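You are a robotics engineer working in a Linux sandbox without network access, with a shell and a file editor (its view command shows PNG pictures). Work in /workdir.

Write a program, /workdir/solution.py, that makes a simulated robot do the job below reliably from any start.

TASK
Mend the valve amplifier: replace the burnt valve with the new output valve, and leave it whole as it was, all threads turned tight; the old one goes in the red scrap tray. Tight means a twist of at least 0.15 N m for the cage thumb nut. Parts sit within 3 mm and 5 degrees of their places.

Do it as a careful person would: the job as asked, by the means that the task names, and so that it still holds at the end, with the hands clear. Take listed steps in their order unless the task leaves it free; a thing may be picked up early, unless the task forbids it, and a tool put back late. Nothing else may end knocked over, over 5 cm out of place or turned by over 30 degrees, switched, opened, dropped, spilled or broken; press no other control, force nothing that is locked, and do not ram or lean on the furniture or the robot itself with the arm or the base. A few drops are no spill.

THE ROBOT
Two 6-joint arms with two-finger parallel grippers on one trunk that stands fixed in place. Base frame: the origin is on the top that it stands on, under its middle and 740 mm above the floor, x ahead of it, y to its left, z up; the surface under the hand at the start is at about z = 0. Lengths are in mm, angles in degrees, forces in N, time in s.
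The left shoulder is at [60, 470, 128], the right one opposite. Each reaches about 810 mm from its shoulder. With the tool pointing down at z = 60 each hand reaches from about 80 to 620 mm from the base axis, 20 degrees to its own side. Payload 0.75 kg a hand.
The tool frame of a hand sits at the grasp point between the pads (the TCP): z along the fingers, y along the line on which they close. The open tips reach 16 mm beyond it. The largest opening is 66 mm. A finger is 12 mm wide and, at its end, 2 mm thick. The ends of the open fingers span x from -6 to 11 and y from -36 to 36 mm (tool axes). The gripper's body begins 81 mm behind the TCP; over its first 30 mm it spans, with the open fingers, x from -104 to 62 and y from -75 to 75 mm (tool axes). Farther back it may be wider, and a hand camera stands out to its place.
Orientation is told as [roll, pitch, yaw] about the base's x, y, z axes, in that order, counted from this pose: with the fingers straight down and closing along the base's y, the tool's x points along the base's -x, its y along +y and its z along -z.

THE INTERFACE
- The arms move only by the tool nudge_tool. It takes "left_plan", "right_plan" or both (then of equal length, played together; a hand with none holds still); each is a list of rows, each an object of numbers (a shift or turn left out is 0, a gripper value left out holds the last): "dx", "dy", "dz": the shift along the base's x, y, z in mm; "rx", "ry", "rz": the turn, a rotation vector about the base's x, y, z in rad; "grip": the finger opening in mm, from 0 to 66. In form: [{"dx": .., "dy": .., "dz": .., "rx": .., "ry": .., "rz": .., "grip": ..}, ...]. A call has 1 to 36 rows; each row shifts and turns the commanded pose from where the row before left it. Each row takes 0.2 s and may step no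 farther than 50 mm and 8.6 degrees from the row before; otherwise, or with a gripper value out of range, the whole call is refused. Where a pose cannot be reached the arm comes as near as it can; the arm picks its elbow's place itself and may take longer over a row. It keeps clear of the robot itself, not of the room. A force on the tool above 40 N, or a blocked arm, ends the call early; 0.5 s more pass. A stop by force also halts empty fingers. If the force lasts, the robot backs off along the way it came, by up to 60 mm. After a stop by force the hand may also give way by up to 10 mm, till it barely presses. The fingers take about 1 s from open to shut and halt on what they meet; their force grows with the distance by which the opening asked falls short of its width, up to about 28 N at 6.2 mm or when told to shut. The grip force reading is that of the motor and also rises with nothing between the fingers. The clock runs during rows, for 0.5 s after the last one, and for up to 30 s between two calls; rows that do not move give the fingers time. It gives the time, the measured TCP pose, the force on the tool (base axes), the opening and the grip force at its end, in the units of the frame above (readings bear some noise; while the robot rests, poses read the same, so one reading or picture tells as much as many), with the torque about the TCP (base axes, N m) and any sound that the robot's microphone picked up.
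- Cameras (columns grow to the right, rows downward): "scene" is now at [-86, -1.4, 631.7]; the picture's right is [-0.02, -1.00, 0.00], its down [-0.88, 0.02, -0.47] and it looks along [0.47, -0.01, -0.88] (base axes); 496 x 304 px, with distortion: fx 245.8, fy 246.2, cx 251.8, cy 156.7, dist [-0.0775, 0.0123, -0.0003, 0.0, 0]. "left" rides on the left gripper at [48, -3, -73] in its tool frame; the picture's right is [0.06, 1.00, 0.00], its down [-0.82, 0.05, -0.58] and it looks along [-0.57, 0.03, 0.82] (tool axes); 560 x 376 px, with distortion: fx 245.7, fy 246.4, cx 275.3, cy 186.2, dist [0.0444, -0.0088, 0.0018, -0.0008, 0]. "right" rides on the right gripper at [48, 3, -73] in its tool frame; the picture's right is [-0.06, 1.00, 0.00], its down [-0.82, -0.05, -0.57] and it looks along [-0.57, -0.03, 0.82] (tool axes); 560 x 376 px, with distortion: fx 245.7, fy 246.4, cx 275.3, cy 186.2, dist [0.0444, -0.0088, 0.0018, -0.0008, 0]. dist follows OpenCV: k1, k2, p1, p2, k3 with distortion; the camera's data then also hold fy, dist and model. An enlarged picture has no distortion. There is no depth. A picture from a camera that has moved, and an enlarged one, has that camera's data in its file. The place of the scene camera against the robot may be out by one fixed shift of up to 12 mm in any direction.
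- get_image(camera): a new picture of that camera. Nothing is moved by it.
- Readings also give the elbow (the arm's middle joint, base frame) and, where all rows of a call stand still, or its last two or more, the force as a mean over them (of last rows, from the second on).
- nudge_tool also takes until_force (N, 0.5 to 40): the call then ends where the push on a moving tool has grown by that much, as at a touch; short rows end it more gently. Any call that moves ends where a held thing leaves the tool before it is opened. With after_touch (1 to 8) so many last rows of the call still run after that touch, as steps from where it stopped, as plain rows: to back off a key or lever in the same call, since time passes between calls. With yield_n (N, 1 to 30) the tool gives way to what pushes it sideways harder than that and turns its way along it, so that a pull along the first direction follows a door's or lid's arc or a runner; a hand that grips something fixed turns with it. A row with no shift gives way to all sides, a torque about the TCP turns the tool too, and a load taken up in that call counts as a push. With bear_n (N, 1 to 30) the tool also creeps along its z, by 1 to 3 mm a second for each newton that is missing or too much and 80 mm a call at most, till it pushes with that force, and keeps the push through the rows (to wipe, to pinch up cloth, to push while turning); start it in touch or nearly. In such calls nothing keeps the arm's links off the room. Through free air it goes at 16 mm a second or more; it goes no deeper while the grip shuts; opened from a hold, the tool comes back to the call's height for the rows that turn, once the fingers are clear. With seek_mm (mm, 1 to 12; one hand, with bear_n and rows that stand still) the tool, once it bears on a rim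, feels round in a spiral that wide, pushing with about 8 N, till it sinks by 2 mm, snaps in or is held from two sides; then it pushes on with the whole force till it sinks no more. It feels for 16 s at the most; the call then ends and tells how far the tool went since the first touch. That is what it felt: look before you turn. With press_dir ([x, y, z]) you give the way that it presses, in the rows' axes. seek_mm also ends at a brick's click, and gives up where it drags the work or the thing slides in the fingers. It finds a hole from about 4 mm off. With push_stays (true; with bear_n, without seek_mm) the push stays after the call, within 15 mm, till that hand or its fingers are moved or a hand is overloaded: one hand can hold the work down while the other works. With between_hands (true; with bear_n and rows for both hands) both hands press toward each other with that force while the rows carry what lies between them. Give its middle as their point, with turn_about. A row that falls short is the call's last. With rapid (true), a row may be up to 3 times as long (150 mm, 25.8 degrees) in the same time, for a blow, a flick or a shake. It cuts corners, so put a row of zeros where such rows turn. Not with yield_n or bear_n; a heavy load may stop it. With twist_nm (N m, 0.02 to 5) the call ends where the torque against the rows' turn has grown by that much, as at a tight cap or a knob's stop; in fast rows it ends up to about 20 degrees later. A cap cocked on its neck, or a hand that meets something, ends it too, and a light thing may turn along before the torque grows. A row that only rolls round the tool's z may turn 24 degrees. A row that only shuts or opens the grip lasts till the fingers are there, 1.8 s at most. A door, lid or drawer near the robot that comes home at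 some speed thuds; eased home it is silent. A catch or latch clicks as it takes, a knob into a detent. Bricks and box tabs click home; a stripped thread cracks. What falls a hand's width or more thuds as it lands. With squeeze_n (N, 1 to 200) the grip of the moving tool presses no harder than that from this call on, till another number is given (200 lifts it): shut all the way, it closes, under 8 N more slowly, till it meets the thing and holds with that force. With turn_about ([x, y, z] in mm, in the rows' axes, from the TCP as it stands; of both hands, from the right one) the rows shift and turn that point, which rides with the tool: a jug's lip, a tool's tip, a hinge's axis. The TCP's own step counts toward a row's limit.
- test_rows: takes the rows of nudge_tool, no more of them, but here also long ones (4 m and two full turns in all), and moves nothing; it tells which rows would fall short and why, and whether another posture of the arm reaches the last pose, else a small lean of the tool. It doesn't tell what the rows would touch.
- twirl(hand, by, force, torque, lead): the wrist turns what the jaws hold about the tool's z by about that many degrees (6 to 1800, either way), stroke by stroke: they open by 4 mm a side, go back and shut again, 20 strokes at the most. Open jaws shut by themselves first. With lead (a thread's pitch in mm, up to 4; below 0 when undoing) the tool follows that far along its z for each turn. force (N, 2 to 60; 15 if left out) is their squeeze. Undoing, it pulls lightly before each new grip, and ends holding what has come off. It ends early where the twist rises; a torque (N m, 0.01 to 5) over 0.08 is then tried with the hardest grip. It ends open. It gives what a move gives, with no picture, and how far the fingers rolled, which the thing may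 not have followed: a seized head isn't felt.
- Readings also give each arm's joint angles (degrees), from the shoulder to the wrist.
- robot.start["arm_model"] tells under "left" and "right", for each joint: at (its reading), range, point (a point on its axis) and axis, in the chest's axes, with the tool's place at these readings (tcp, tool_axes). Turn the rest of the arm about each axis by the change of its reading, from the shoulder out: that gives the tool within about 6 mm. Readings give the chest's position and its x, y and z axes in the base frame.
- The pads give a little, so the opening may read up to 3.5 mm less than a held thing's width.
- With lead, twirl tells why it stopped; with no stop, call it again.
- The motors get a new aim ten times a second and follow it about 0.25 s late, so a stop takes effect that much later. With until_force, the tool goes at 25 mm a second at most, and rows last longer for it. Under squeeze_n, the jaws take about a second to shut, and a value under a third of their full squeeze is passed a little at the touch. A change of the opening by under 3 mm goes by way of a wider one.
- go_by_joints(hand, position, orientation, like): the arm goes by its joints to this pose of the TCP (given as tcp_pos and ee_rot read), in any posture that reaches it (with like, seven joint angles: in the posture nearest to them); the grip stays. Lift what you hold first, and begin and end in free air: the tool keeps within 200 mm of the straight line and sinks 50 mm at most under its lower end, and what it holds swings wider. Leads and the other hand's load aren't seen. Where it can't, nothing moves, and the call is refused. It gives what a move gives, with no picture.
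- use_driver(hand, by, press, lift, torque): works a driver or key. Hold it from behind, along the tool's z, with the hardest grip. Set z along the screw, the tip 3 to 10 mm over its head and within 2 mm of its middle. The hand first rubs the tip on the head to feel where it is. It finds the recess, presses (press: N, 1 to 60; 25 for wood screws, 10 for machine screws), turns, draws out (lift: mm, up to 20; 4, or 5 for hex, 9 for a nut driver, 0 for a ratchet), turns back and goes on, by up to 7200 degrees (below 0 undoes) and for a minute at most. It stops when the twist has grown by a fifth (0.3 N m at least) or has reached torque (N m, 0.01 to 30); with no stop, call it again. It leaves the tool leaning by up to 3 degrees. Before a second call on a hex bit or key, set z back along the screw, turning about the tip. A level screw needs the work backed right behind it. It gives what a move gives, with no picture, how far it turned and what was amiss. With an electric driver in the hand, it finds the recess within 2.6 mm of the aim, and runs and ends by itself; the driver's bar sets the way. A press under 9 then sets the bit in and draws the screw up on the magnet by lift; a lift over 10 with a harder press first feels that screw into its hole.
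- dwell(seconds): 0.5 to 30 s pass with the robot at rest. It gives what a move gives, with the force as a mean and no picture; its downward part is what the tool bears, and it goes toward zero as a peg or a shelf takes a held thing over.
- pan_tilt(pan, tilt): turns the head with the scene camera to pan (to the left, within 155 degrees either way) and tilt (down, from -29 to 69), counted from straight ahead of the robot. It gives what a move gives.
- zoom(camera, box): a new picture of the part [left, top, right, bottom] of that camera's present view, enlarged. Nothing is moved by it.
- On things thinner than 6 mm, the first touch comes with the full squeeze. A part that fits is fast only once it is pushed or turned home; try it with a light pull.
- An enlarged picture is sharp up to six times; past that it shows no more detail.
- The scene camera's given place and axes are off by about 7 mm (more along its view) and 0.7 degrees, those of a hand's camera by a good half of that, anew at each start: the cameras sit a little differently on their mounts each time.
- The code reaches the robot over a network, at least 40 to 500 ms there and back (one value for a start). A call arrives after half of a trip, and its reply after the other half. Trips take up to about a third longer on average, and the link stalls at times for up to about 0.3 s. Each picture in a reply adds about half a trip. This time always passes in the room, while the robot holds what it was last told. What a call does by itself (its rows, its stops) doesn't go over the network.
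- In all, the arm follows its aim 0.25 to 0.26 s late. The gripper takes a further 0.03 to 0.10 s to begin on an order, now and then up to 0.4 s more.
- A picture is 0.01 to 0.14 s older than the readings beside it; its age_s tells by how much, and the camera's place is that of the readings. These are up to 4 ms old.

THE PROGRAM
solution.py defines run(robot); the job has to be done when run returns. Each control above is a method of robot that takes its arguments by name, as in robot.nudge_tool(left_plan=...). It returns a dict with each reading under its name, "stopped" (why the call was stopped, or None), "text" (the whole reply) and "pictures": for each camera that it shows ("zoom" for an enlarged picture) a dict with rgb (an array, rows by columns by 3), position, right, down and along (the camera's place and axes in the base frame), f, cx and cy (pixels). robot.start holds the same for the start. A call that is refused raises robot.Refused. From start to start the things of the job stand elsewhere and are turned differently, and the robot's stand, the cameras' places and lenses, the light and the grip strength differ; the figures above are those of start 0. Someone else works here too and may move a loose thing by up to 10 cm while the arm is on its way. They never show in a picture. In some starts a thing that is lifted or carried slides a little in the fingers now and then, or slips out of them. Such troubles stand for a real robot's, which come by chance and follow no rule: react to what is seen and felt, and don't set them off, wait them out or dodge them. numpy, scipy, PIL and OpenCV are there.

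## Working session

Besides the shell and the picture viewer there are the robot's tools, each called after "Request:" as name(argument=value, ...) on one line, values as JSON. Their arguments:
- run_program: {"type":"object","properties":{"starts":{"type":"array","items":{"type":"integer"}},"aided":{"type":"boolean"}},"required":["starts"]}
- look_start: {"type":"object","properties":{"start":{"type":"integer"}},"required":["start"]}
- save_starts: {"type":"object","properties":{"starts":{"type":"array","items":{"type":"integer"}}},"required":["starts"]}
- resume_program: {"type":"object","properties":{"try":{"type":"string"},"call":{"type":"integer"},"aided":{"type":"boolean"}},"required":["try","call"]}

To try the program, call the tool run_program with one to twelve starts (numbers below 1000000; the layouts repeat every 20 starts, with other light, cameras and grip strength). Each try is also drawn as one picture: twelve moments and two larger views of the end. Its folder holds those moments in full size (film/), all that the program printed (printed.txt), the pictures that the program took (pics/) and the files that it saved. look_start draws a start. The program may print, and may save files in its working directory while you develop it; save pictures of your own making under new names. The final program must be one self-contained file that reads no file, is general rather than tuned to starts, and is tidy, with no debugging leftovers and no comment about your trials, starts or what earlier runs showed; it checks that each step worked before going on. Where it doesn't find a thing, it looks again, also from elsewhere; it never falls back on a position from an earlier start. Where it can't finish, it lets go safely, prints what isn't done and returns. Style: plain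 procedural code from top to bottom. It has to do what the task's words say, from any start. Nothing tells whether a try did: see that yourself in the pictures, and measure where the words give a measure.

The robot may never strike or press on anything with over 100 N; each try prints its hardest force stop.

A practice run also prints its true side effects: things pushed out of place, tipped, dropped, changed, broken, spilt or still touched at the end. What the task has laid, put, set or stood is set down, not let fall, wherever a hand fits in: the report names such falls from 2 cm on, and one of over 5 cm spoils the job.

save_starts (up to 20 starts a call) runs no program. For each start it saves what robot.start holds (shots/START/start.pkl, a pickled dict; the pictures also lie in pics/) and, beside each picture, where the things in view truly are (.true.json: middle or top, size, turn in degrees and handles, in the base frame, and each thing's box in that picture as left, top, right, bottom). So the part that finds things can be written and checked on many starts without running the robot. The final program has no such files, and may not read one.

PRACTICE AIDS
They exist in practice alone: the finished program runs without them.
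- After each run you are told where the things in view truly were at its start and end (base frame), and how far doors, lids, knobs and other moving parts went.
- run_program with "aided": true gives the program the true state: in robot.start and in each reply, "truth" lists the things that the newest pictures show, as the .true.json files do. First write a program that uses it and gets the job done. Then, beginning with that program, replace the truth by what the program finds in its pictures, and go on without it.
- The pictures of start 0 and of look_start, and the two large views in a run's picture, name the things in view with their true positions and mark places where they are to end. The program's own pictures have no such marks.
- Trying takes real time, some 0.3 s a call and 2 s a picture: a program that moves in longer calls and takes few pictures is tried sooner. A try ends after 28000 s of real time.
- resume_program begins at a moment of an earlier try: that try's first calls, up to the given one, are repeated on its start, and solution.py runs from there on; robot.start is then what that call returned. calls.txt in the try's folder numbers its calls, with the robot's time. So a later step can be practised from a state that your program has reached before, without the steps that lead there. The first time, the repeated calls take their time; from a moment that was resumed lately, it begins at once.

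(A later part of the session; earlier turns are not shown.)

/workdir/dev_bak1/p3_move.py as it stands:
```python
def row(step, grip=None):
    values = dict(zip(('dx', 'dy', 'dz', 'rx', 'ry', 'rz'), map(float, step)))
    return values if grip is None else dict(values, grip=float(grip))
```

```bash
cd /workdir; cat dev/p3_move.py
```

```text
# ---------------------------------------------------------------- moving the soft arms

GIVE = 1 / np.array([43, 265, 227, 10, 37, 10.4])               # of each joint, in rad for a N m
FRICTION = np.array([.26, .45, .42, .1, .1, .3]) * DEG          # how far a joint trails its aim
ARM_WEIGHT = np.array([0, 9, 9, 0, 0, 0])                       # what the motors leave uncarried, in N at the tool
TOO_FINE = np.array([.02, .06, .08, .1, .1, .15]) * DEG         # turns that are not worth trying
ROLL = np.eye(6)[5]


def aims_for(hand, Q, way=0., push=0.):
    """What to command for the joints to stop at Q, having turned that way, while the tool pushes down."""
    axes, points, T = chain(hand, Q)
    lever = np.cross(axes, T[:, None, :3, 3] - points)[..., 2] / 1000
    load = kind(S[hand]['held'])['weight'] if S[hand]['held'] else 0
    return Q + S[hand]['sag'] + FRICTION * way + GIVE * lever * (ARM_WEIGHT + load - push)


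def rows_of(hand, plan):
    """Rows for a plan, which is a list of (joint angles, opening or None), each with the aim that it leads to."""
    rows, last = [], S[hand]['aim']
    for aim, opening in plan:
        step = between(*chain(hand, [last, aim])[2])
        most = 23.5 if np.array_equal(aim[:5], last[:5]) else 8.2
        n = int(1 + max(np.linalg.norm(step[:3]) / 47, np.linalg.norm(step[3:]) / DEG / most))
        aims = [last + (aim - last) * k / n for k in range(n)] + [aim]
        poses = chain(hand, aims)[2]
        for k in range(n):
            row = dict(zip(('dx', 'dy', 'dz', 'rx', 'ry', 'rz'), between(poses[k], poses[k + 1]).round(7).tolist()))
            rows.append((row if opening is None else dict(row, grip=float(opening)), aims[k + 1]))
        last = aim
    return rows


def play(plans, **options):
    """Plays the plans of one hand or of both, and checks that nothing was hit or lost."""
    rows = {hand: rows_of(hand, plan) for hand, plan in plans.items()}
    n = max(map(len, rows.values()))
    for k in range(0, n, 36):
        parts = {hand: (r + [({'dx': 0.}, r[-1][1])] * (n - len(r)))[k:k + 36] for hand, r in rows.items()}
        reply = call('nudge_tool', **{h + '_plan': [row for row, _ in part] for h, part in parts.items()}, **options)
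        trouble = reply['stopped'] or 'out of reach' in reply['text'] and 'a pose is out of reach'
        for hand, part in parts.items():
            S[hand]['aim'] = aims_for(hand, S[hand]['q'])[0] if trouble else part[-1][1]
        for hand in plans:
            name = S[hand]['held']
            if name and gap(hand) < 0.6 * kind(name)['width']:
                S['at'][name], S[hand]['held'] = tool(hand) @ S[hand]['hold'], None
                S['lost'].add(name)
                raise Missed(f'the {name} slipped out of the fingers')
        if trouble:
            raise Missed(trouble)
    return reply


def set_grip(hand, opening, **options):
    return play({hand: [(S[hand]['aim'], opening)]}, **options)


def relax(hand, push=0.):
    """Takes the aim back to where the arm is, so that it no longer presses on what it touches."""
    play({hand: [(aims_for(hand, S[hand]['q'], push=push)[0], None)]})


def follow(hand, Q, opening=None, push=None):
    """Goes through the joint angles Q, a row for each. Without a push the way is free, and the arm's sag is learnt."""
    H = S[hand]
    way = np.clip(np.diff(np.vstack([H['q'], Q]), axis=0) / TOO_FINE * 2, -1, 1) * (abs(Q - H['q']) > TOO_FINE).any(0)
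    aims = aims_for(hand, Q, way, (push or 0) * np.linspace(0, 1, len(Q) + 1)[1:, None])
    play({hand: [(aim, opening) for aim in aims] + [(aims[-1], None)]})
    if push is None:
        gain = np.array([.35, .5, .3, .2, .15, .2]) * abs(way[-1])
        H['sag'] = np.clip(H['sag'] + gain * np.clip(Q[-1] - H['q'], -.5 * DEG, .5 * DEG), -DEG, DEG)


def move(hand, T, pace=8., opening=None, push=None):
    """Moves the tool straight to T, by so many mm a row."""
    start, Q = tool(hand), [S[hand]['q']]
    step = between(start, T)
    n = int(1 + max(np.linalg.norm(step[:3]) / pace, np.linalg.norm(step[3:]) / DEG / 4))
    for k in range(1, n + 1):
        Q.append(solve(hand, shifted(start, step * k / n), Q[-1]))
        if Q[-1] is None:
            raise Missed(f'the {hand} hand cannot reach')
    follow(hand, np.array(Q[1:]), opening, push)


def stray(hand, T):
    """How far the fingertips, or the tips of what they hold, are from their places for T. Height counts little."""
    H = S[hand]
    P = put(H['hold'], kind(H['held'])['tips']) if H['held'] else [(0, 20, 10), (0, -20, 10)]
    return np.linalg.norm((put(tool(hand), P) - put(T, P)) * [1, 1, 0.2], axis=1).max()


def settle(hand, T, within=0.6, tries=6):
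    """Brings the tool to T exactly."""
    for _ in range(tries):
        if stray(hand, T) < within:
            break
        move(hand, T)
    dbg('settled', hand, _, stray(hand, T), between(tool(hand), T) * [1, 1, 1, 57, 57, 57])


def touch_down(hand, T, heights):
    """Lowers the tool to these heights over T in turn, till it is held up. Tells how far above T it is."""
    for height in heights:
        move(hand, raised(T, height), 2, push=0)
        if tool(hand)[2, 3] - T[2, 3] - height > 5:
            break
    dbg('touched', hand, height, between(tool(hand), T) * [1, 1, 1, 57, 57, 57], S['now'][hand + '_force'])
    return tool(hand)[2, 3] - T[2, 3]


# ---------------------------------------------------------------- keeping clear of things

BODY_BOXES = ((-30, 30, -75, 75, -111, -81), (-104, -30, -25, 25, -140, -81), (36, 62, -21, 21, -120, -60),
              (-32, 32, -32, 32, -230, -111))
EASY_RANGE = np.array([(-170, 170), (-100, 66), (16, 152), (-70, 70), (25, 120), (-163, 163)]) * DEG
BODY_POINTS = np.vstack([lattice(*[np.linspace(a, b, 2 + (b - a) // 32) for a, b in zip(box[0::2], box[1::2])])
                         for box in BODY_BOXES])
FINGER_POINTS = np.vstack([FINGER_HULL] + [line(FINGER_HULL[a], FINGER_HULL[b], 4)[:, :3]
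                                           for a, b in ((1, 3), (0, 7), (2, 4), (2, 6), (4, 5), (1, 6))])


def obstacles(hand, ignore):
    """Rows of (pose, box, rounding): the amplifier, the robot's trunk and shoulders, the other hand, the loose things."""
    amp, base = np.eye(4), inv(S['amp'])
    found = [(amp, box, 0) for box in AMP_BOXES + (KNOBS,)]
    found += [(amp, (0, 0, y, y, DECK, 128), 16) for y in (-VALVE_Y, VALVE_Y)]
    found += [(amp, (0, 0, y, y, DECK, 63), 3) for y in (-STUD_Y, STUD_Y)]
    found += [(base, (0, 0, 0, 0, 0, 85), 55), (base @ frame((5, 0, 0), turn((0, -0.2, 0))), (0, 0, 0, 0, 0, 700), 29)]
    found += [(base, (20, 60, y, y, -100, 60), 95) for y in (-470, 470)]
    found += [(tool(OTHER[hand]), box, 0) for box in BODY_BOXES + ((-20, 20, -45, 45, -81, 16),)]
    for name, T in S['at'].items():
        if name not in ignore and name not in S['lost']:
            found += [(T, box, kind(name)['rounding']) for box in kind(name)['boxes']]
    return found


def room(P, blocks):
    """How far each of the points P is from the nearest obstacle, or from what else stands on the table."""
    nearest = clutter_distance(P)
    for T, box, rounding in blocks:
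        Q = put(inv(T), P)
        d = np.maximum(np.array(box[0::2]) - Q, Q - np.array(box[1::2]))
        nearest = np.minimum(nearest, np.linalg.norm(np.maximum(d, 0), axis=-1) + np.minimum(d.max(-1), 0) - rounding)
    return nearest


def clearance(hand, Q, opening, ignore=(), carried=np.zeros((0, 3)), floor=0.):
    """For rows of joint angles: the least room round the gripper, the forearm and the carried points."""
    _, joints, T = true_chain(hand, Q)
    finger, blocks = FINGER_POINTS + [0, opening / 2, 0], obstacles(hand, ignore)
    P = np.vstack([finger, finger * [1, -1, 1], BODY_POINTS, carried]) @ T[:, :3, :3].transpose(0, 2, 1)
    forearm = joints[:, 4, None] + np.linspace(0, 1, 8)[:, None] * (joints[:, 2] - joints[:, 4])[:, None]
    P += T[:, None, :3, 3]
    return np.min([room(P, blocks).min(1), P[..., 2].min(1) - floor, room(forearm, blocks).min(1) - 40], 0)


def posture(hand, T):
    """Joint angles that bring the tool to T, with some range to spare; or None."""
    arm = S[hand]['model']
    out, was = put(S['amp'] @ T, (0, 0, -200)) - arm['point'][1], arm['tool'][:3, 3] - arm['point'][1]
    if not 230 < np.linalg.norm(out) < 615:
        return None
    q = arm['at'].copy()
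    q[0] += arm['axis'][0, 2] * (np.arctan2(out[1], out[0]) - np.arctan2(was[1], was[0]))
    axes, _, now = (part[0] for part in true_chain(hand, q))
    q[5] += np.arctan2(axes[5] @ np.cross(now[:3, 1], T[:3, 1]), now[:3, 1] @ T[:3, 1])
    q = solve(hand, T, q)
    if q is None:
        return None
    q[5] = wrap(q[5] / DEG) * DEG
    return q if (np.clip(q, *EASY_RANGE.T) == q).all() else None


def fits_at(hand, poses, opening, ignore=(), margin=4.):
    """Whether the hand reaches all these poses and has that much room there. Only the table may be nearer."""
    Q = []
    for T in poses:
        Q.append(posture(hand, T))
        if Q[-1] is None or abs(Q[-1][5] - Q[0][5]) > 2:
            return False
        if clearance(hand, Q[-1], opening, ignore, floor=1 - margin)[0] < margin:
            return False
    return True


def eased(hand, stops, pace):
    """Joint angles, row by row, that lead gently from stop to stop."""
    Q = []
    for a, b in zip(stops, stops[1:]):
        far = np.linalg.norm(between(*chain(hand, [a, b])[2])[:3])
        t = np.linspace(0, 1, int(2 + 1.5 * max(far / pace, np.abs(b - a).max() / DEG / 7)))[1:, None]
        Q.append(a + (b - a) * t * t * (3 - 2 * t))
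    return np.vstack(Q)


def way_points(hand, goal, top):
    """Joint angles for places round the two ends of a way and round its middle, up to well over the height top."""
    found, limits = [], S[hand]['model']['range']
    for q, wide in ((S[hand]['q'], 70), (goal, 70), ((S[hand]['q'] + goal) / 2, 140)):
        T = true_chain(hand, q)[2][0]
        heights = np.r_[np.arange(top - 60, T[2, 3], -60), top + np.array([0, 35, 80, 140])]
        found += [solve(hand, frame(T[:3, 3] * [1, 1, 0] + shift, T[:3, :3]), q)
                  for shift in lattice(span(wide, 70), span(wide, 70), heights)]
    return [q for q in found if q is not None and (q > limits[:, 0] + .05).all() and (q < limits[:, 1] - .05).all()]


def clear_way(hand, goal, opening, margin):
    """The stops of a short way to the joint angles goal that keeps that margin, but for its tight ends; or None."""
    H = S[hand]
    carried = put(H['hold'], kind(H['held'])['hull']) if H['held'] else np.zeros((0, 3))
    stops = np.array([H['q'], goal])
    ends, at_ends = true_chain(hand, stops)[2][:, :3, 3], clearance(hand, stops, opening, carried=carried)

    def is_clear(Q):
        far = np.linalg.norm(true_chain(hand, Q)[2][:, None, :3, 3] - ends, axis=2)
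        return clearance(hand, Q, opening, carried=carried) > np.minimum((at_ends + 0.2 * far).min(1) - 2, margin)

    if not is_clear(eased(hand, stops, 18)).all():
        more = np.array(way_points(hand, goal, ends[:, 2].max()) + [goal])
        stops = np.vstack([stops, more[is_clear(more)]])
    places = np.c_[true_chain(hand, stops)[2][:, :3, 3], 60 * stops]
    cost, checked = 30 + np.linalg.norm(places[:, None] - places, axis=2), set()
    for _ in range(1500):
        onward, way = dijkstra(cost, indices=1, return_predecessors=True)[1], [0]
        if onward[0] < 0:
            break
        while way[-1] != 1:
            way.append(onward[way[-1]])
        for a, b in zip(way, way[1:]):
            if (a, b) not in checked and not is_clear(eased(hand, stops[[a, b]], 18)).all():
                cost[a, b] = cost[b, a] = np.inf
                break
            checked.add((a, b))
        else:
            dbg('travel', hand, _, places[way[1:], :3].round().tolist(), 'ends', at_ends, margin)
            return stops[way]
    return None


def travel(hand, T, opening=None):
    """Goes to T by a short way that is clear."""
    goal = posture(hand, T)
    if goal is None:
        raise Missed(f'the {hand} hand cannot reach')
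    for margin in (14, 3):
        stops = clear_way(hand, goal, max(gap(hand), opening or 0), margin)
        if stops is not None:
            return follow(hand, eased(hand, stops, 20 if S[hand]['held'] else 32), opening)
    raise Missed(f'the {hand} hand finds no clear way')
```

```bash
cd /workdir; cat dev/p5_job.py | head -340
```

```text
# ---------------------------------------------------------------- looking round

def holder_of(name):
    return next((hand for hand in SIDE if S[hand]['held'] == name), None)


def nearer_first(T):
    return sorted(SIDE, key=lambda hand: from_shoulders(T[:3, 3], [hand]))


def stand_by(hand):
    """Takes an empty hand out to its side, where it hides nothing."""
    T = inv(S['amp']) @ upright((270, 340 * SIDE[hand], 260), -60 * SIDE[hand])
    if not S[hand]['held'] and np.linalg.norm(between(tool(hand), T)[:3]) > 30:
        travel(hand, T)


def look_closer(name):
    """Looks for a thing with the hands' cameras, from one place after the other."""
    for (x, y, yaw), hand in itertools.product(((-60, 260, -100), (60, 260, -60), (-130, 220, -90)), SIDE):
        T = upright((x, y * SIDE[hand], 200), yaw * SIDE[hand])
        if not S[hand]['held'] and fits_at(hand, [T], 66, margin=20):
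            travel(hand, T, 66)
            view = look(hand)
            take_bearing(hand, view)
            found = search(placed(view, tool(hand)), name, hand)
            stand_by(hand)
            if found:
                return
    raise Missed(f'the {name} is nowhere to be seen')


def survey(*needed):
    """Looks where the loose things are now, and what is free on the table. The needed things have to be found."""
    for hand in SIDE:
        stand_by(hand)
    view = scene_view()
    loose = [name for name in dict.fromkeys([*S['at'], *needed]) if not mounted(name) and not holder_of(name)]
    unseen = [name for name in sorted(loose, key=lambda name: name in S['lost']) if not search(view, name)]
    map_table(view)
    for name in needed:
        if name in unseen:
            look_closer(name)
            map_table(view)
    dbg('survey', {n: pose_str(S['at'][n]) for n in loose if n not in unseen}, 'unseen', unseen)


# ---------------------------------------------------------------- picking up and setting down

def grasp(name, azimuth, pitch=0.):
    """Pose of the tool in the thing's frame: it closes across the thing's axis and leans about that line."""
    R = turn(UP * azimuth * DEG) @ turn((0, pitch * DEG, 0)) @ FINGERS_DOWN
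    return frame(kind(name)['grip'] * UP, R) @ frame(-np.array(kind(name)['pad']))


def grasps(name, T):
    """Ways to take hold of the thing that rests at T, the upright ones first. The new valve is best taken with its
    stripe toward the camera, and the other things across the row of valves."""
    leans = sorted(span(50, 10), key=abs)
    if not is_round(name):
        return [grasp(name, azimuth, lean) for lean in leans[:7] for azimuth in (-90, 90)]
    if tilt_of(T) > 135:
        return [frame(-7 * UP) @ grasp(name, azimuth, pitch) for pitch in (180, 160, 140, 135)
                for azimuth in range(0, 360, 20)]
    if tilt_of(T) > 20:
        up = np.degrees(np.arctan2(T[2, 1], T[2, 0]))
        return [grasp(name, up + 90 - 90 * s, s * (tilt_of(T) + lean)) for lean in sorted(span(50, 5), key=abs)
                for s in (1, -1)]
    own, (best, weight) = -yaw_of(T) * name.endswith('nut'), (0, 3) if name == 'new valve' else (90, 20)
    ways = sorted(lattice(range(-180, 180, 15), leans[:9]), key=lambda w: abs(abs(w[0]) - best) + weight * abs(w[1]))
    return [grasp(name, own + azimuth, lean) for azimuth, lean in ways]


def backed(T, mm):
    return T @ frame((0, 0, -mm))


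def can_pick(hand, name, T):
    """Whether the hand has room to take the thing with its tool at T, and has not missed it twice that way."""
    misses = sum(h == hand and np.linalg.norm(between(T, M) * POSE_WEIGHTS) < 20 for h, M in S['misses'])
    return misses < 2 and fits_at(hand, [T, backed(T, kind(name)['depth']), raised(T, 45)], kind(name)['wide'], [name])


def pick(hand, name, G):
    """Comes near the thing, makes sure of its place, and takes hold of it."""
    H, K = S[hand], kind(name)
    S['misses'].append((hand, S['at'][name] @ G))
    stand_by(OTHER[hand])
    far = backed(S['at'][name] @ G, K['depth'] + 30)
    travel(hand, far if fits_at(hand, [far], K['wide'], margin=8) else backed(far, -30), K['wide'])
    for reach in (18, 0):
        view = look(hand)
        if not take_bearing(hand, view) and mounted(name):
            raise Missed('the amplifier is not where it was')
        if not mounted(name) and not sight(hand, view, name, reach):
            raise Missed(f'the {name} is not where it was')
        settle(hand, backed(S['at'][name] @ G, K['depth']), 1.5 if reach else 0.7)
    move(hand, S['at'][name] @ G, 6)
    settle(hand, S['at'][name] @ G, 1.2, 2)
    set_grip(hand, 0, squeeze_n=200)
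    show(hand, 'shut')
    if abs(gap(hand) - K['width']) > 2.5:
        set_grip(hand, K['wide'])
        move(hand, backed(tool(hand), K['depth']))
        raise Missed(f'the fingers did not get the {name}')
    S['misses'].pop()
    H['held'], H['hold'] = name, inv(tool(hand)) @ S['at'].pop(name)
    H['hold'][1, 3] -= put(H['hold'], K['grip'] * UP)[1]


def lift(hand):
    """Lifts what the hand has gripped out of whatever holds it lightly, and looks how it hangs."""
    here = tool(hand)
    for pull in (3, 7, 11, 16, 22):
        move(hand, raised(here, 5), 2, push=-pull)
        show(hand, 'pull')
        if tool(hand)[2, 3] > here[2, 3] + 5:
            move(hand, raised(here, 18), 5)
            return check_hold(hand, look(hand))
    name = S[hand]['held']
    let_go(hand, SEATS[name] if np.linalg.norm(between(here @ S[hand]['hold'], SEATS[name])[:3]) < 4 else None)
    raise Missed(f'the {name} does not come away')


def let_go(hand, T=None):
    """Opens the fingers and draws them back. T is where the thing now is, if that is known exactly."""
    H = S[hand]
    relax(hand, 2)
    name, H['held'], here = H['held'], None, tool(hand)
    S['at'][name] = here @ H['hold'] if T is None else T
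    set_grip(hand, kind(name)['wide'])
    move(hand, backed(here, kind(name)['depth'] + 5), 7)


def over(hand, T, height):
    """Pose of the tool that has the held thing so high over the pose T."""
    return raised(T @ inv(S[hand]['hold']), height)


def line_up(hand, T, height, within):
    """Brings the held thing exactly over the pose T, as the hand's camera shows the two."""
    for _ in range(3):
        view = look(hand)
        if not take_bearing(hand, view) and within < 1:
            raise Missed('the amplifier is not where it was')
        check_hold(hand, view)
        miss = stray(hand, over(hand, T, height))
        settle(hand, over(hand, T, height), within)
        if miss < within + 1:
            break


def aside(T, k, step):
    """The k-th pose on a spiral round T, for a part that does not go in at once."""
    return shifted(T, np.r_[step * np.sqrt(k) * np.array([np.cos(2.4 * k), np.sin(2.4 * k)]), 0, 0, 0, 0])


PARKING = {'left nut': (-30, 200, 0), 'right nut': (-30, -200, 0), 'cage': (60, 320, 0),
           'new valve': (-110, 0, 0), 'burnt valve': (-100, -120, 0)}


def free_spots(hand, name, tilt):
    """Places on the table that the hand reaches with ease and that have room for the thing; those that are roomy and
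    near its parking place first."""
    spots = TABLE[::4, ::4].reshape(-1, 3)
    x, y, _ = put(S['amp'], spots).T
    spots = spots[(from_shoulders(spots) > 250) & (from_shoulders(spots, [hand]) < 570) & (x > -20)
                  & ((x > 70) | (y * SIDE[hand] > 60))]
    foot = kind(name)['hull'][::2] * [1, 1, 0] + 10 * UP
    space = room(spots[:, None] + foot, obstacles(hand, [name])).min(1) - (20 < tilt < 135) * middle_of(name)[2]
    found = []
    for k in np.argsort(np.linalg.norm(spots - PARKING[name], axis=1) - 2 * np.minimum(space, 50)):
        if space[k] > 18 and all(np.linalg.norm(spots[k] - spot) > 20 + len(found) for spot in found):
            found.append(spots[k])
    return found


def can_raise(name, T):
    """Whether a hand can take the thing that lies at T from far enough toward its top to stand it up."""
    return any(can_pick(hand, name, T @ G) for G in grasps(name, T) if lean_of(G) < tilt_of(T) - 35 for hand in SIDE)


def place_for(hand, name, T, G, tilt, spots, suits=lambda there: True):
    """A pose with that tilt at which the hand can set down the thing that is at T and gripped by G; or None."""
    turns, K = [np.eye(4)], kind(name)
    if is_round(name):
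        spin = frame(R=turn(UP * -np.arctan2(G[1, 2], G[0, 2])))
        turns = [resting(name, np.zeros(3), tilt, yaw) @ spin for yaw in range(0, 360, 30)]
        turns.sort(key=lambda R: np.linalg.norm(between(T, R)[3:]))
    if put(turns[0] @ G, BODY_POINTS)[:, 2].min() < 4:
        return None
    for spot, R in itertools.product(spots, turns):
        there = frame(spot) @ R @ G
        if fits_at(hand, [there, raised(there, 40), backed(there, K['depth'] + 5)], K['wide'], [name], 12):
            if suits(frame(spot) @ R):
                return frame(spot) @ R
    return None


def set_down(hand, T):
    travel(hand, over(hand, T, 20))
    line_up(hand, T, 12, 2)
    touch_down(hand, over(hand, T, 0), (-2, -5, -8))
    let_go(hand)


def park(hand):
    """Sets the held thing down on a free place of the table, upright if the hand can."""
    name, hold = S[hand]['held'], S[hand]['hold']
    for tilt in kind(name)['set_downs']:
        T = place_for(hand, name, tool(hand) @ hold, inv(hold), tilt, free_spots(hand, name, tilt))
        if T is not None:
            return set_down(hand, T)
    raise Missed(f'there is no room for the {name}')


def rearrange(name):
    """Takes a thing that rests badly to a free place, and stands it up there. If one grip does not allow that, it is
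    laid so that the next one does."""
    T = S['at'][name]
    ways = [(hand, G) for G in grasps(name, T) for hand in nearer_first(T) if can_pick(hand, name, T @ G)]
    for tilt in kind(name)['set_downs']:
        def lean(way):
            return round(max(lean_of(T @ way[1]), abs(lean_of(way[1]) - tilt) - 12 * (tilt == 0)))

        spots = {hand: free_spots(hand, name, tilt)[:25] for hand in SIDE}
        for hand, G in [way for way in sorted(ways, key=lean) if lean(way) < 52][:8]:
            place = place_for(hand, name, T, G, tilt, spots[hand], lambda there: tilt < 20 or can_raise(name, there))
            if place is not None:
                dbg('rearrange', name, hand, pose_str(T), 'tool', pose_str(T @ G), 'to', tilt, pose_str(place), pose_str(place @ G))
                pick(hand, name, G)
                lift(hand)
                return set_down(hand, place)
    raise Missed(f'the {name} is out of reach')


def take(name, hands, suits):
    """Picks the thing up by a grip that suits what comes next, after setting it down anew if need be.
    Gives the hand that holds it."""
    for _ in range(5):
        if holder_of(name):
            return holder_of(name)
        survey(name)
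        if name != 'new valve' or tilt_of(S['at'][name]) < 20 and turn_to_stripe(name):
            for G, hand in itertools.product(grasps(name, S['at'][name]), hands):
                if suits(hand, G) and can_pick(hand, name, S['at'][name] @ G):
                    dbg('take', name, hand, pose_str(S['at'][name] @ G))
                    pick(hand, name, G)
                    lift(hand)
                    return hand
        rearrange(name)
    raise Missed(f'there is no good grip on the {name}')


# ---------------------------------------------------------------- the thumb nuts

STROKE, STROKES_A_TURN, THREAD = 44., 8.6, 6.


def nut_pose(hand, height=0.):
    """Pose of the tool for its nut on the stud, or so high over it. The fingers have room there for a stroke."""
    return raised(SEATS[hand + ' nut'], np.clip(S[hand]['nut_height'], 0, THREAD) + height) @ grasp('nut', -90 * SIDE[hand])


def strokes(hands, way, n):
    """Each hand turns its nut by n strokes, loose for way 1 and tight for way -1, and ends holding it."""
    plans, middles = {}, {}
    for hand in hands:
        middles[hand] = q = solve(hand, nut_pose(hand), S[hand]['q'])
        aim, half = aims_for(hand, q)[0], ROLL * way * SIDE[hand] * STROKE / 2 * DEG
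        here = np.r_[aim[:5], S[hand]['q'][5]]
        plans[hand] = [(here, None)]
        for _ in range(n):
            plans[hand] += [(here, 29), (aim - half, None), (aim - half, None), (aim - half, 0)] + [(aim + half, None)] * 2
            here = aim + half
    play(plans)
    for hand, q in middles.items():
        show(hand, f"strokes {S[hand]['nut_height']:.1f}")
        if abs(gap(hand) - KINDS['nut']['width']) > 2.5:
            raise Missed(f'the fingers did not get the {hand} nut')
        S[hand]['sag'][1:3] += 0.3 * np.clip(q - S[hand]['q'], -.3 * DEG, .3 * DEG)[1:3]
        S[hand]['nut_height'] += way * n / STROKES_A_TURN


def comes_free(hand):
    """Pulls lightly on the nut in the fingers, and tells whether it rose."""
    here = tool(hand)
    move(hand, raised(here, 4), 2, push=-7)
    show(hand, 'pulled')
    if tool(hand)[2, 3] > here[2, 3] + 4:
        return True
    move(hand, here, push=0)
    return False


def go_to_nut(hand):
    travel(hand, nut_pose(hand, 60), 29)
    for height in (26, 24):
        if not take_bearing(hand, look(hand)) and height == 26:
            raise Missed('the amplifier is not where it was')
        settle(hand, nut_pose(hand, height))
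    move(hand, nut_pose(hand), 6)
    settle(hand, nut_pose(hand), 1, 2)


def leave_nut(hand):
    set_grip(hand, 29)
    move(hand, nut_pose(hand, 30))


def undo_nuts():
    """Both hands turn their nuts nearly off; then one after the other takes its nut away."""
    for hand in SIDE:
        if S[hand]['held']:
            park(hand)
    hands = [hand for hand in SIDE if mounted(hand + ' nut')]
    for hand in hands:
        go_to_nut(hand)
    while hands and max(S[hand]['nut_height'] for hand in hands) < THREAD - 1:
        strokes(hands, 1, 3)
    for hand in hands:
        H, name = S[hand], hand + ' nut'
        for _ in range(16):
            strokes([hand], 1, 2)
            if H['nut_height'] > THREAD - 0.2 and comes_free(hand):
                break
        else:
            raise Missed(f'the {name} does not come off')
        H['held'], H['hold'] = name, inv(grasp(name, -90 * SIDE[hand]))
        del S['at'][name]
        move(hand, raised(tool(hand), 10))
        park(hand)
        stand_by(hand)


def start_thread(hand):
    """Sets the held nut on its stud and gives it a first turn, till a light pull no longer lifts it."""
    H, name = S[hand], hand + ' nut'
    seat = SEATS[name]
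    H['hold'] = H['hold'] @ frame(R=turn(UP * DEG * (yaw_of(over(hand, seat, 0)) + 90 * SIDE[hand] - STROKE / 2)))
```

```bash
cd /workdir; cat dev/p5_job.py | tail -n +341
```

```text
    travel(hand, over(hand, seat, 24))
    for k in range(6):
        line_up(hand, aside(seat, k, 1), 15, 0.5)
        dbg(tr('cage thumb nut'))
        touch_down(hand, over(hand, aside(seat, k, 1), 0), (7, 3))
        q = S[hand]['q']
        turned = q - ROLL * SIDE[hand] * STROKE * DEG
        play({hand: [(aim, None) for aim in aims_for(hand, np.array([q, q, turned, turned]), push=12)]})
        show(hand, 'first turn'); dbg(tr('cage thumb nut'))
        if not comes_free(hand):
            S['at'][name], H['held'], H['nut_height'] = seat, None, THREAD
            return
        move(hand, over(hand, seat, 17))
    park(hand)
    raise Missed(f'the {name} does not take the thread')


def put_nuts_on():
    for hand in SIDE:
        name = hand + ' nut'
        if not mounted(name):
            take(name, [hand], lambda _, G: lean_of(G) < 5)
            start_thread(hand)
            strokes([hand], -1, 4)
            leave_nut(hand)


def is_tight(twists):
    """Whether these twists, counted from that of free turning, show a nut that has stopped and been turned hard."""
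    return (twists > 0.08).sum() >= 4 and np.sort(twists)[-2:].mean() > 0.18


def tighten_nuts():
    """Both hands turn their nuts down, till they are tight."""
    for hand in SIDE:
        go_to_nut(hand)
    hands, last = list(SIDE), {hand: [] for hand in SIDE}
    for _ in range(50):
        strokes(hands, -1, 3 if min(S[hand]['nut_height'] for hand in hands) > 0.4 else 1)
        for hand in hands:
            twists = S[hand]['free_twists'] if S[hand]['nut_height'] > 0.4 else last[hand]
            twists.append(S['now'][hand + '_ft_torque'][2])
        hands = [hand for hand in hands if not is_tight(np.array(last[hand]) - np.median(S[hand]['free_twists'] or 0.15))]
        if not hands:
            break
    dbg('twists', {h: (S[h]['free_twists'], last[h]) for h in SIDE}, tr('cage thumb nut'))
    for hand in SIDE:
        leave_nut(hand)
    if hands:
        raise Missed('a thumb nut does not come tight')


# ---------------------------------------------------------------- the cage

def over_valves(hand):
    return (np.abs((tool(hand) @ S[hand]['hold'])[:2, 3]) < 25).all()


def take_cage_off():
    seat = SEATS['cage']
    if not holder_of('cage') and not mounted('cage'):
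        survey('cage')
        if S['at']['cage'][2, 3] < DECK / 2:
            return
    hand = take('cage', SIDE, lambda hand, G: True)
    if over_valves(hand):
        move(hand, over(hand, seat, 30), 5, push=0)
        move(hand, over(hand, seat, 104), 10)
    park(hand)


def put_cage_back():
    def suits(hand, G):
        return fits_at(hand, [seat @ G, raised(seat @ G, 104)], 66, ['cage'])

    seat = SEATS['cage']
    if mounted('cage'):
        return
    hand = take('cage', SIDE, suits)
    if not over_valves(hand):
        travel(hand, over(hand, seat, 104))
        line_up(hand, seat, 100, 2)
    move(hand, over(hand, seat, 16), 7)
    for k in range(10):
        line_up(hand, aside(seat, k, 0.8), 15, 0.6)
        if touch_down(hand, over(hand, aside(seat, k, 0.8), 0), (8, 3, -3)) < 3:
            check_hold(hand, look(hand))
            dbg(put(tool(hand) @ S[hand]['hold'], KINDS['cage']['tips']), tr('valve cage'))
            if put(tool(hand) @ S[hand]['hold'], KINDS['cage']['tips'])[:, 2].max() < DECK + 4:
                return let_go(hand, seat)
        move(hand, over(hand, seat, 15), 3, push=0)
    raise Missed('the cage does not go over its studs')


# ---------------------------------------------------------------- the valves

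def way_into_tray(hand, G):
    """For a valve gripped by G: the tool's poses when its tip meets the tray's floor and when it lies; or None."""
    tray = S['at']['tray']
    across = G[:3, 1] * [1, 1, 0] / np.hypot(G[0, 1], G[1, 1])
    own = np.array([across, np.cross(UP, across), UP])
    ways = []
    for lean, end, side, shift in itertools.product(range(90, 20, -10), (1, -1), (1, -1), (0, -12)):
        R, flat = (tray[:3, :3] @ turn((-end * a * DEG, 0, 0)) @ np.diag([side, side, 1]) @ own for a in (lean, 90))
        first = frame(put(tray, (shift, -end * 40, 4)) - (KINDS['valve']['hull'] @ R[2]).min() * UP, R)
        slide = (flat - R) @ (66 * UP) * [1, 1, 0] + (20 - put(first, 66 * UP)[2]) * UP
        ways.append((90 - lean + 1.2 * max(0, lean_of(first @ G) - 25), first @ G, frame(slide) @ first @ G))
    for _, first, last in sorted(ways, key=lambda way: way[0]):
        if lean_of(first) < 60 and fits_at(hand, [last, first, raised(first, 45)], 36, ['burnt valve']):
            return first, last
    return None


def lay_in_tray(hand):
    """Lowers the valve on its tip and lets it swing down between the fingers, till it lies."""
    for _ in range(3):
        way = way_into_tray(hand, inv(S[hand]['hold']))
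        if way is None:
            park(hand)
            raise Missed('there is no way into the tray')
        travel(hand, raised(way[0], 45))
        view, tray = look(hand), S['at']['tray']
        take_bearing(hand, view)
        check_hold(hand, view)
        if not sight(hand, view, 'tray', 12) and not search(scene_view(), 'tray'):
            park(hand)
            raise Missed('the tray is not where it was')
        if np.linalg.norm(between(tray, S['at']['tray'])[:2]) < 6:
            break
        map_table(scene_view())
    first, last = way_into_tray(hand, inv(S[hand]['hold'])) or way
    move(hand, raised(first, 4))
    set_grip(hand, 0, squeeze_n=9)
    for k in np.linspace(0, 1, 5):
        move(hand, shifted(first, between(first, last) * [*[np.sin(k * np.pi / 2)] * 2, k, 0, 0, 0]), 4, push=1)
        show(hand, 'laying')
    let_go(hand, resting('valve', put(tool(hand), KINDS['valve']['pad']) * [1, 1, 0], 90, yaw_of(S['at']['tray']) + 90))
    set_grip(hand, 42, squeeze_n=200)


def is_scrapped():
    name = 'burnt valve'
    if mounted(name) or holder_of(name):
        return False
    survey('tray', name)
    return in_tray(put(S['at'][name], middle_of(name)))


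def scrap_burnt_valve():
    def suits(hand, G):
        return (not mounted(name) or abs(G[0, 1]) > 0.9) and way_into_tray(hand, G) is not None

    name = 'burnt valve'
    if not is_scrapped():
        hand = take(name, ['right', 'left'], suits)
        if np.linalg.norm((tool(hand) @ S[hand]['hold'])[:2, 3]) < 10:
            move(hand, over(hand, SEATS[name], 32), 5)
        lay_in_tray(hand)
        dbg(tr('burnt valve'))
        if not is_scrapped():
            raise Missed('the burnt valve is not in the tray')


def turn_to_stripe(name):
    """Finds which way the white stripe of a standing valve faces, from one side after the other. Tells if it did."""
    view = scene_view()
    T = find_stripe(enlarged(view, put(S['at'][name], 40 * UP), 65), S['at'][name])
    eye = put(inv(S['at'][name]), view['T'][:3, 3])
    for side in np.degrees(np.arctan2(eye[1], eye[0])) + np.array([120, -120, 180, 60, -60, 0]):
        if T is not None:
            break
        for pitch, hand in itertools.product((0, -15, 15, -30), SIDE):
            spy = S['at'][name] @ backed(grasp(name, side + 180, pitch), 50) @ frame((22, 0, 0))
            if fits_at(hand, [spy], 66, margin=12):
                stand_by(OTHER[hand])
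                travel(hand, spy, 66)
                view = look(hand)
                take_bearing(hand, view)
                if not sight(hand, view, name, 18):
                    raise Missed(f'the {name} is not where it was')
                close = enlarged(placed(view, tool(hand)), put(S['at'][name], 25 * UP), 30, hand)
                T = find_stripe(close, S['at'][name])
                break
    if T is not None:
        S['at'][name] = T
        dbg('valve', pose_str(T), tr('output valve'))
    return T is not None


def check_stripe(hand):
    """Measures how the held valve has turned about its axis, if the hand's camera sees its stripe."""
    hold = S[hand]['hold']
    T = find_stripe(enlarged(look(hand), put(hold, 25 * UP), 30, hand), hold)
    dbg('in hand', T is not None and between(hold, T)[3:] / DEG)
    if T is not None and np.linalg.norm(between(hold, T)[3:]) < 35 * DEG:
        S[hand]['hold'] = T


def fit_new_valve():
    def suits(hand, G):
        return fits_at(hand, [seat @ G, raised(seat @ G, 40), backed(seat @ G, 42)], 42, [name])

    name, seat = 'new valve', SEATS['new valve']
    if mounted(name):
        return
    hand = take(name, nearer_first(S['at'].get(name, seat)), suits)
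    travel(hand, over(hand, seat, 30))
    for k in range(8):
        aim = aside(seat, k, 0.5) @ frame(R=turn(UP * (0, 0, 4, -4, 0, 8, -8, 0)[k] * DEG))
        check_hold(hand, look(hand))
        check_stripe(hand)
        line_up(hand, aim, 19, 0.5)
        dbg(tr('output valve'))
        S['heard'].clear()
        if touch_down(hand, over(hand, aim, 0), (11, 6, 2)) < 10:
            for push in (6, 12, 16):
                move(hand, over(hand, seat, 0), 3, push=push)
                show(hand, 'press')
            check_hold(hand, look(hand))
            above = (tool(hand) @ S[hand]['hold'])[2, 3] - seat[2, 3]
            dbg('above', above, S['heard'], tr('output valve'))
            if above < (4 if 'snap' in ' '.join(S['heard']) else 1.5):
                return let_go(hand, seat)
        move(hand, raised(tool(hand), 8), 3, push=-6)
        move(hand, over(hand, seat, 22), 4)
    park(hand)
    raise Missed('the new valve does not go into its socket')


# ---------------------------------------------------------------- the job

def get_ready():
    """Finds the amplifier and the loose things, and learns where the hands and their cameras truly are."""
    for hand, s in SIDE.items():
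        q = posture(hand, inv(S['amp']) @ upright((270, 340 * s, 290), -60 * s))
        call('go_by_joints', hand=hand, position=[270, 340 * s, 290], orientation=[0, 0, -60 * s],
             like=np.insert(q / DEG, 2, 0).tolist())
        S[hand]['aim'] = q
        set_grip(hand, 66)
    find_amp()
    survey('tray', 'new valve')
    for hand, s in SIDE.items():
        for x, y, z in ((20, 150, 250), (-20, 190, 270), (10, 120, 280), (-50, 150, 250)):
            known = calibrate_camera(hand)
            move(hand, upright((x, y * s, z), -90 * s), 25)
            if known and take_bearing(hand, look(hand), wide=True):
                break
        else:
            raise Missed(f'the {hand} hand does not find its bearings')


def draw_back():
    """Takes the empty hands away from whatever they are at."""
    for hand in SIDE:
        if not S[hand]['held'] and S[hand]['aim'] is not None:
            relax(hand)
            set_grip(hand, min(max(gap(hand) + 7, 29), 66), squeeze_n=200)
            if clearance(hand, S[hand]['q'], gap(hand))[0] < 20:
                any(attempt('drawing back', lambda: move(hand, T)) for T in (backed(tool(hand), 35), raised(tool(hand), 35)))
    for hand in SIDE:
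        if S[hand]['aim'] is not None and S['clutter'] is not None:
            stand_by(hand)


def regroup():
    """After a mishap: finds the amplifier anew, and takes what has fallen on to it to the table."""
    draw_back()
    if S['clutter'] is not None and not any(S[hand]['held'] for hand in SIDE):
        find_amp()
        fallen = list(S['lost'])
        survey(*fallen)
        for name in fallen:
            if name.endswith('nut') and S['at'][name][2, 3] > DECK / 2:
                rearrange(name)


def look_over():
    """Sees that the cage and its nuts are in their places, and the burnt valve in the tray."""
    scrap_burnt_valve()
    find_amp()


def give_up():
    for hand in SIDE:
        if S[hand]['held'] == 'cage' and over_valves(hand):
            touch_down(hand, over(hand, SEATS['cage'], 0), (8, 3, -3))
            let_go(hand)
        elif S[hand]['held']:
            park(hand)
    draw_back()


STEPS = ((get_ready, 'finding the parts'), (undo_nuts, 'undoing the thumb nuts'), (take_cage_off, 'taking the cage off'),
         (scrap_burnt_valve, 'laying the burnt valve in the tray'), (fit_new_valve, 'fitting the new valve'),
         (put_cage_back, 'putting the cage back'), (put_nuts_on, 'putting the thumb nuts on'),
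         (tighten_nuts, 'tightening the thumb nuts'), (look_over, 'the last check'))


def attempt(what, *actions):
    """Does the actions in turn, and tells whether all went well."""
    try:
        for action in actions:
            action()
    except (Missed, S['robot'].Refused) as trouble:
        print(f'{what}: {trouble}')
        dbg('TROUBLE', what, trouble)
        return False
    return True


def do_steps(steps):
    for k, (step, what) in enumerate(steps):
        dbg('STEP', what, S['now']['time'])
        if not attempt(what, step) and not any(attempt(what, regroup, step) for _ in range(6)):
            any(attempt('letting go', give_up) for _ in range(3))
            print('Not done: ' + ', '.join(what for _, what in steps[k:]) + '.')
            return
    print('The amplifier is mended.')
```

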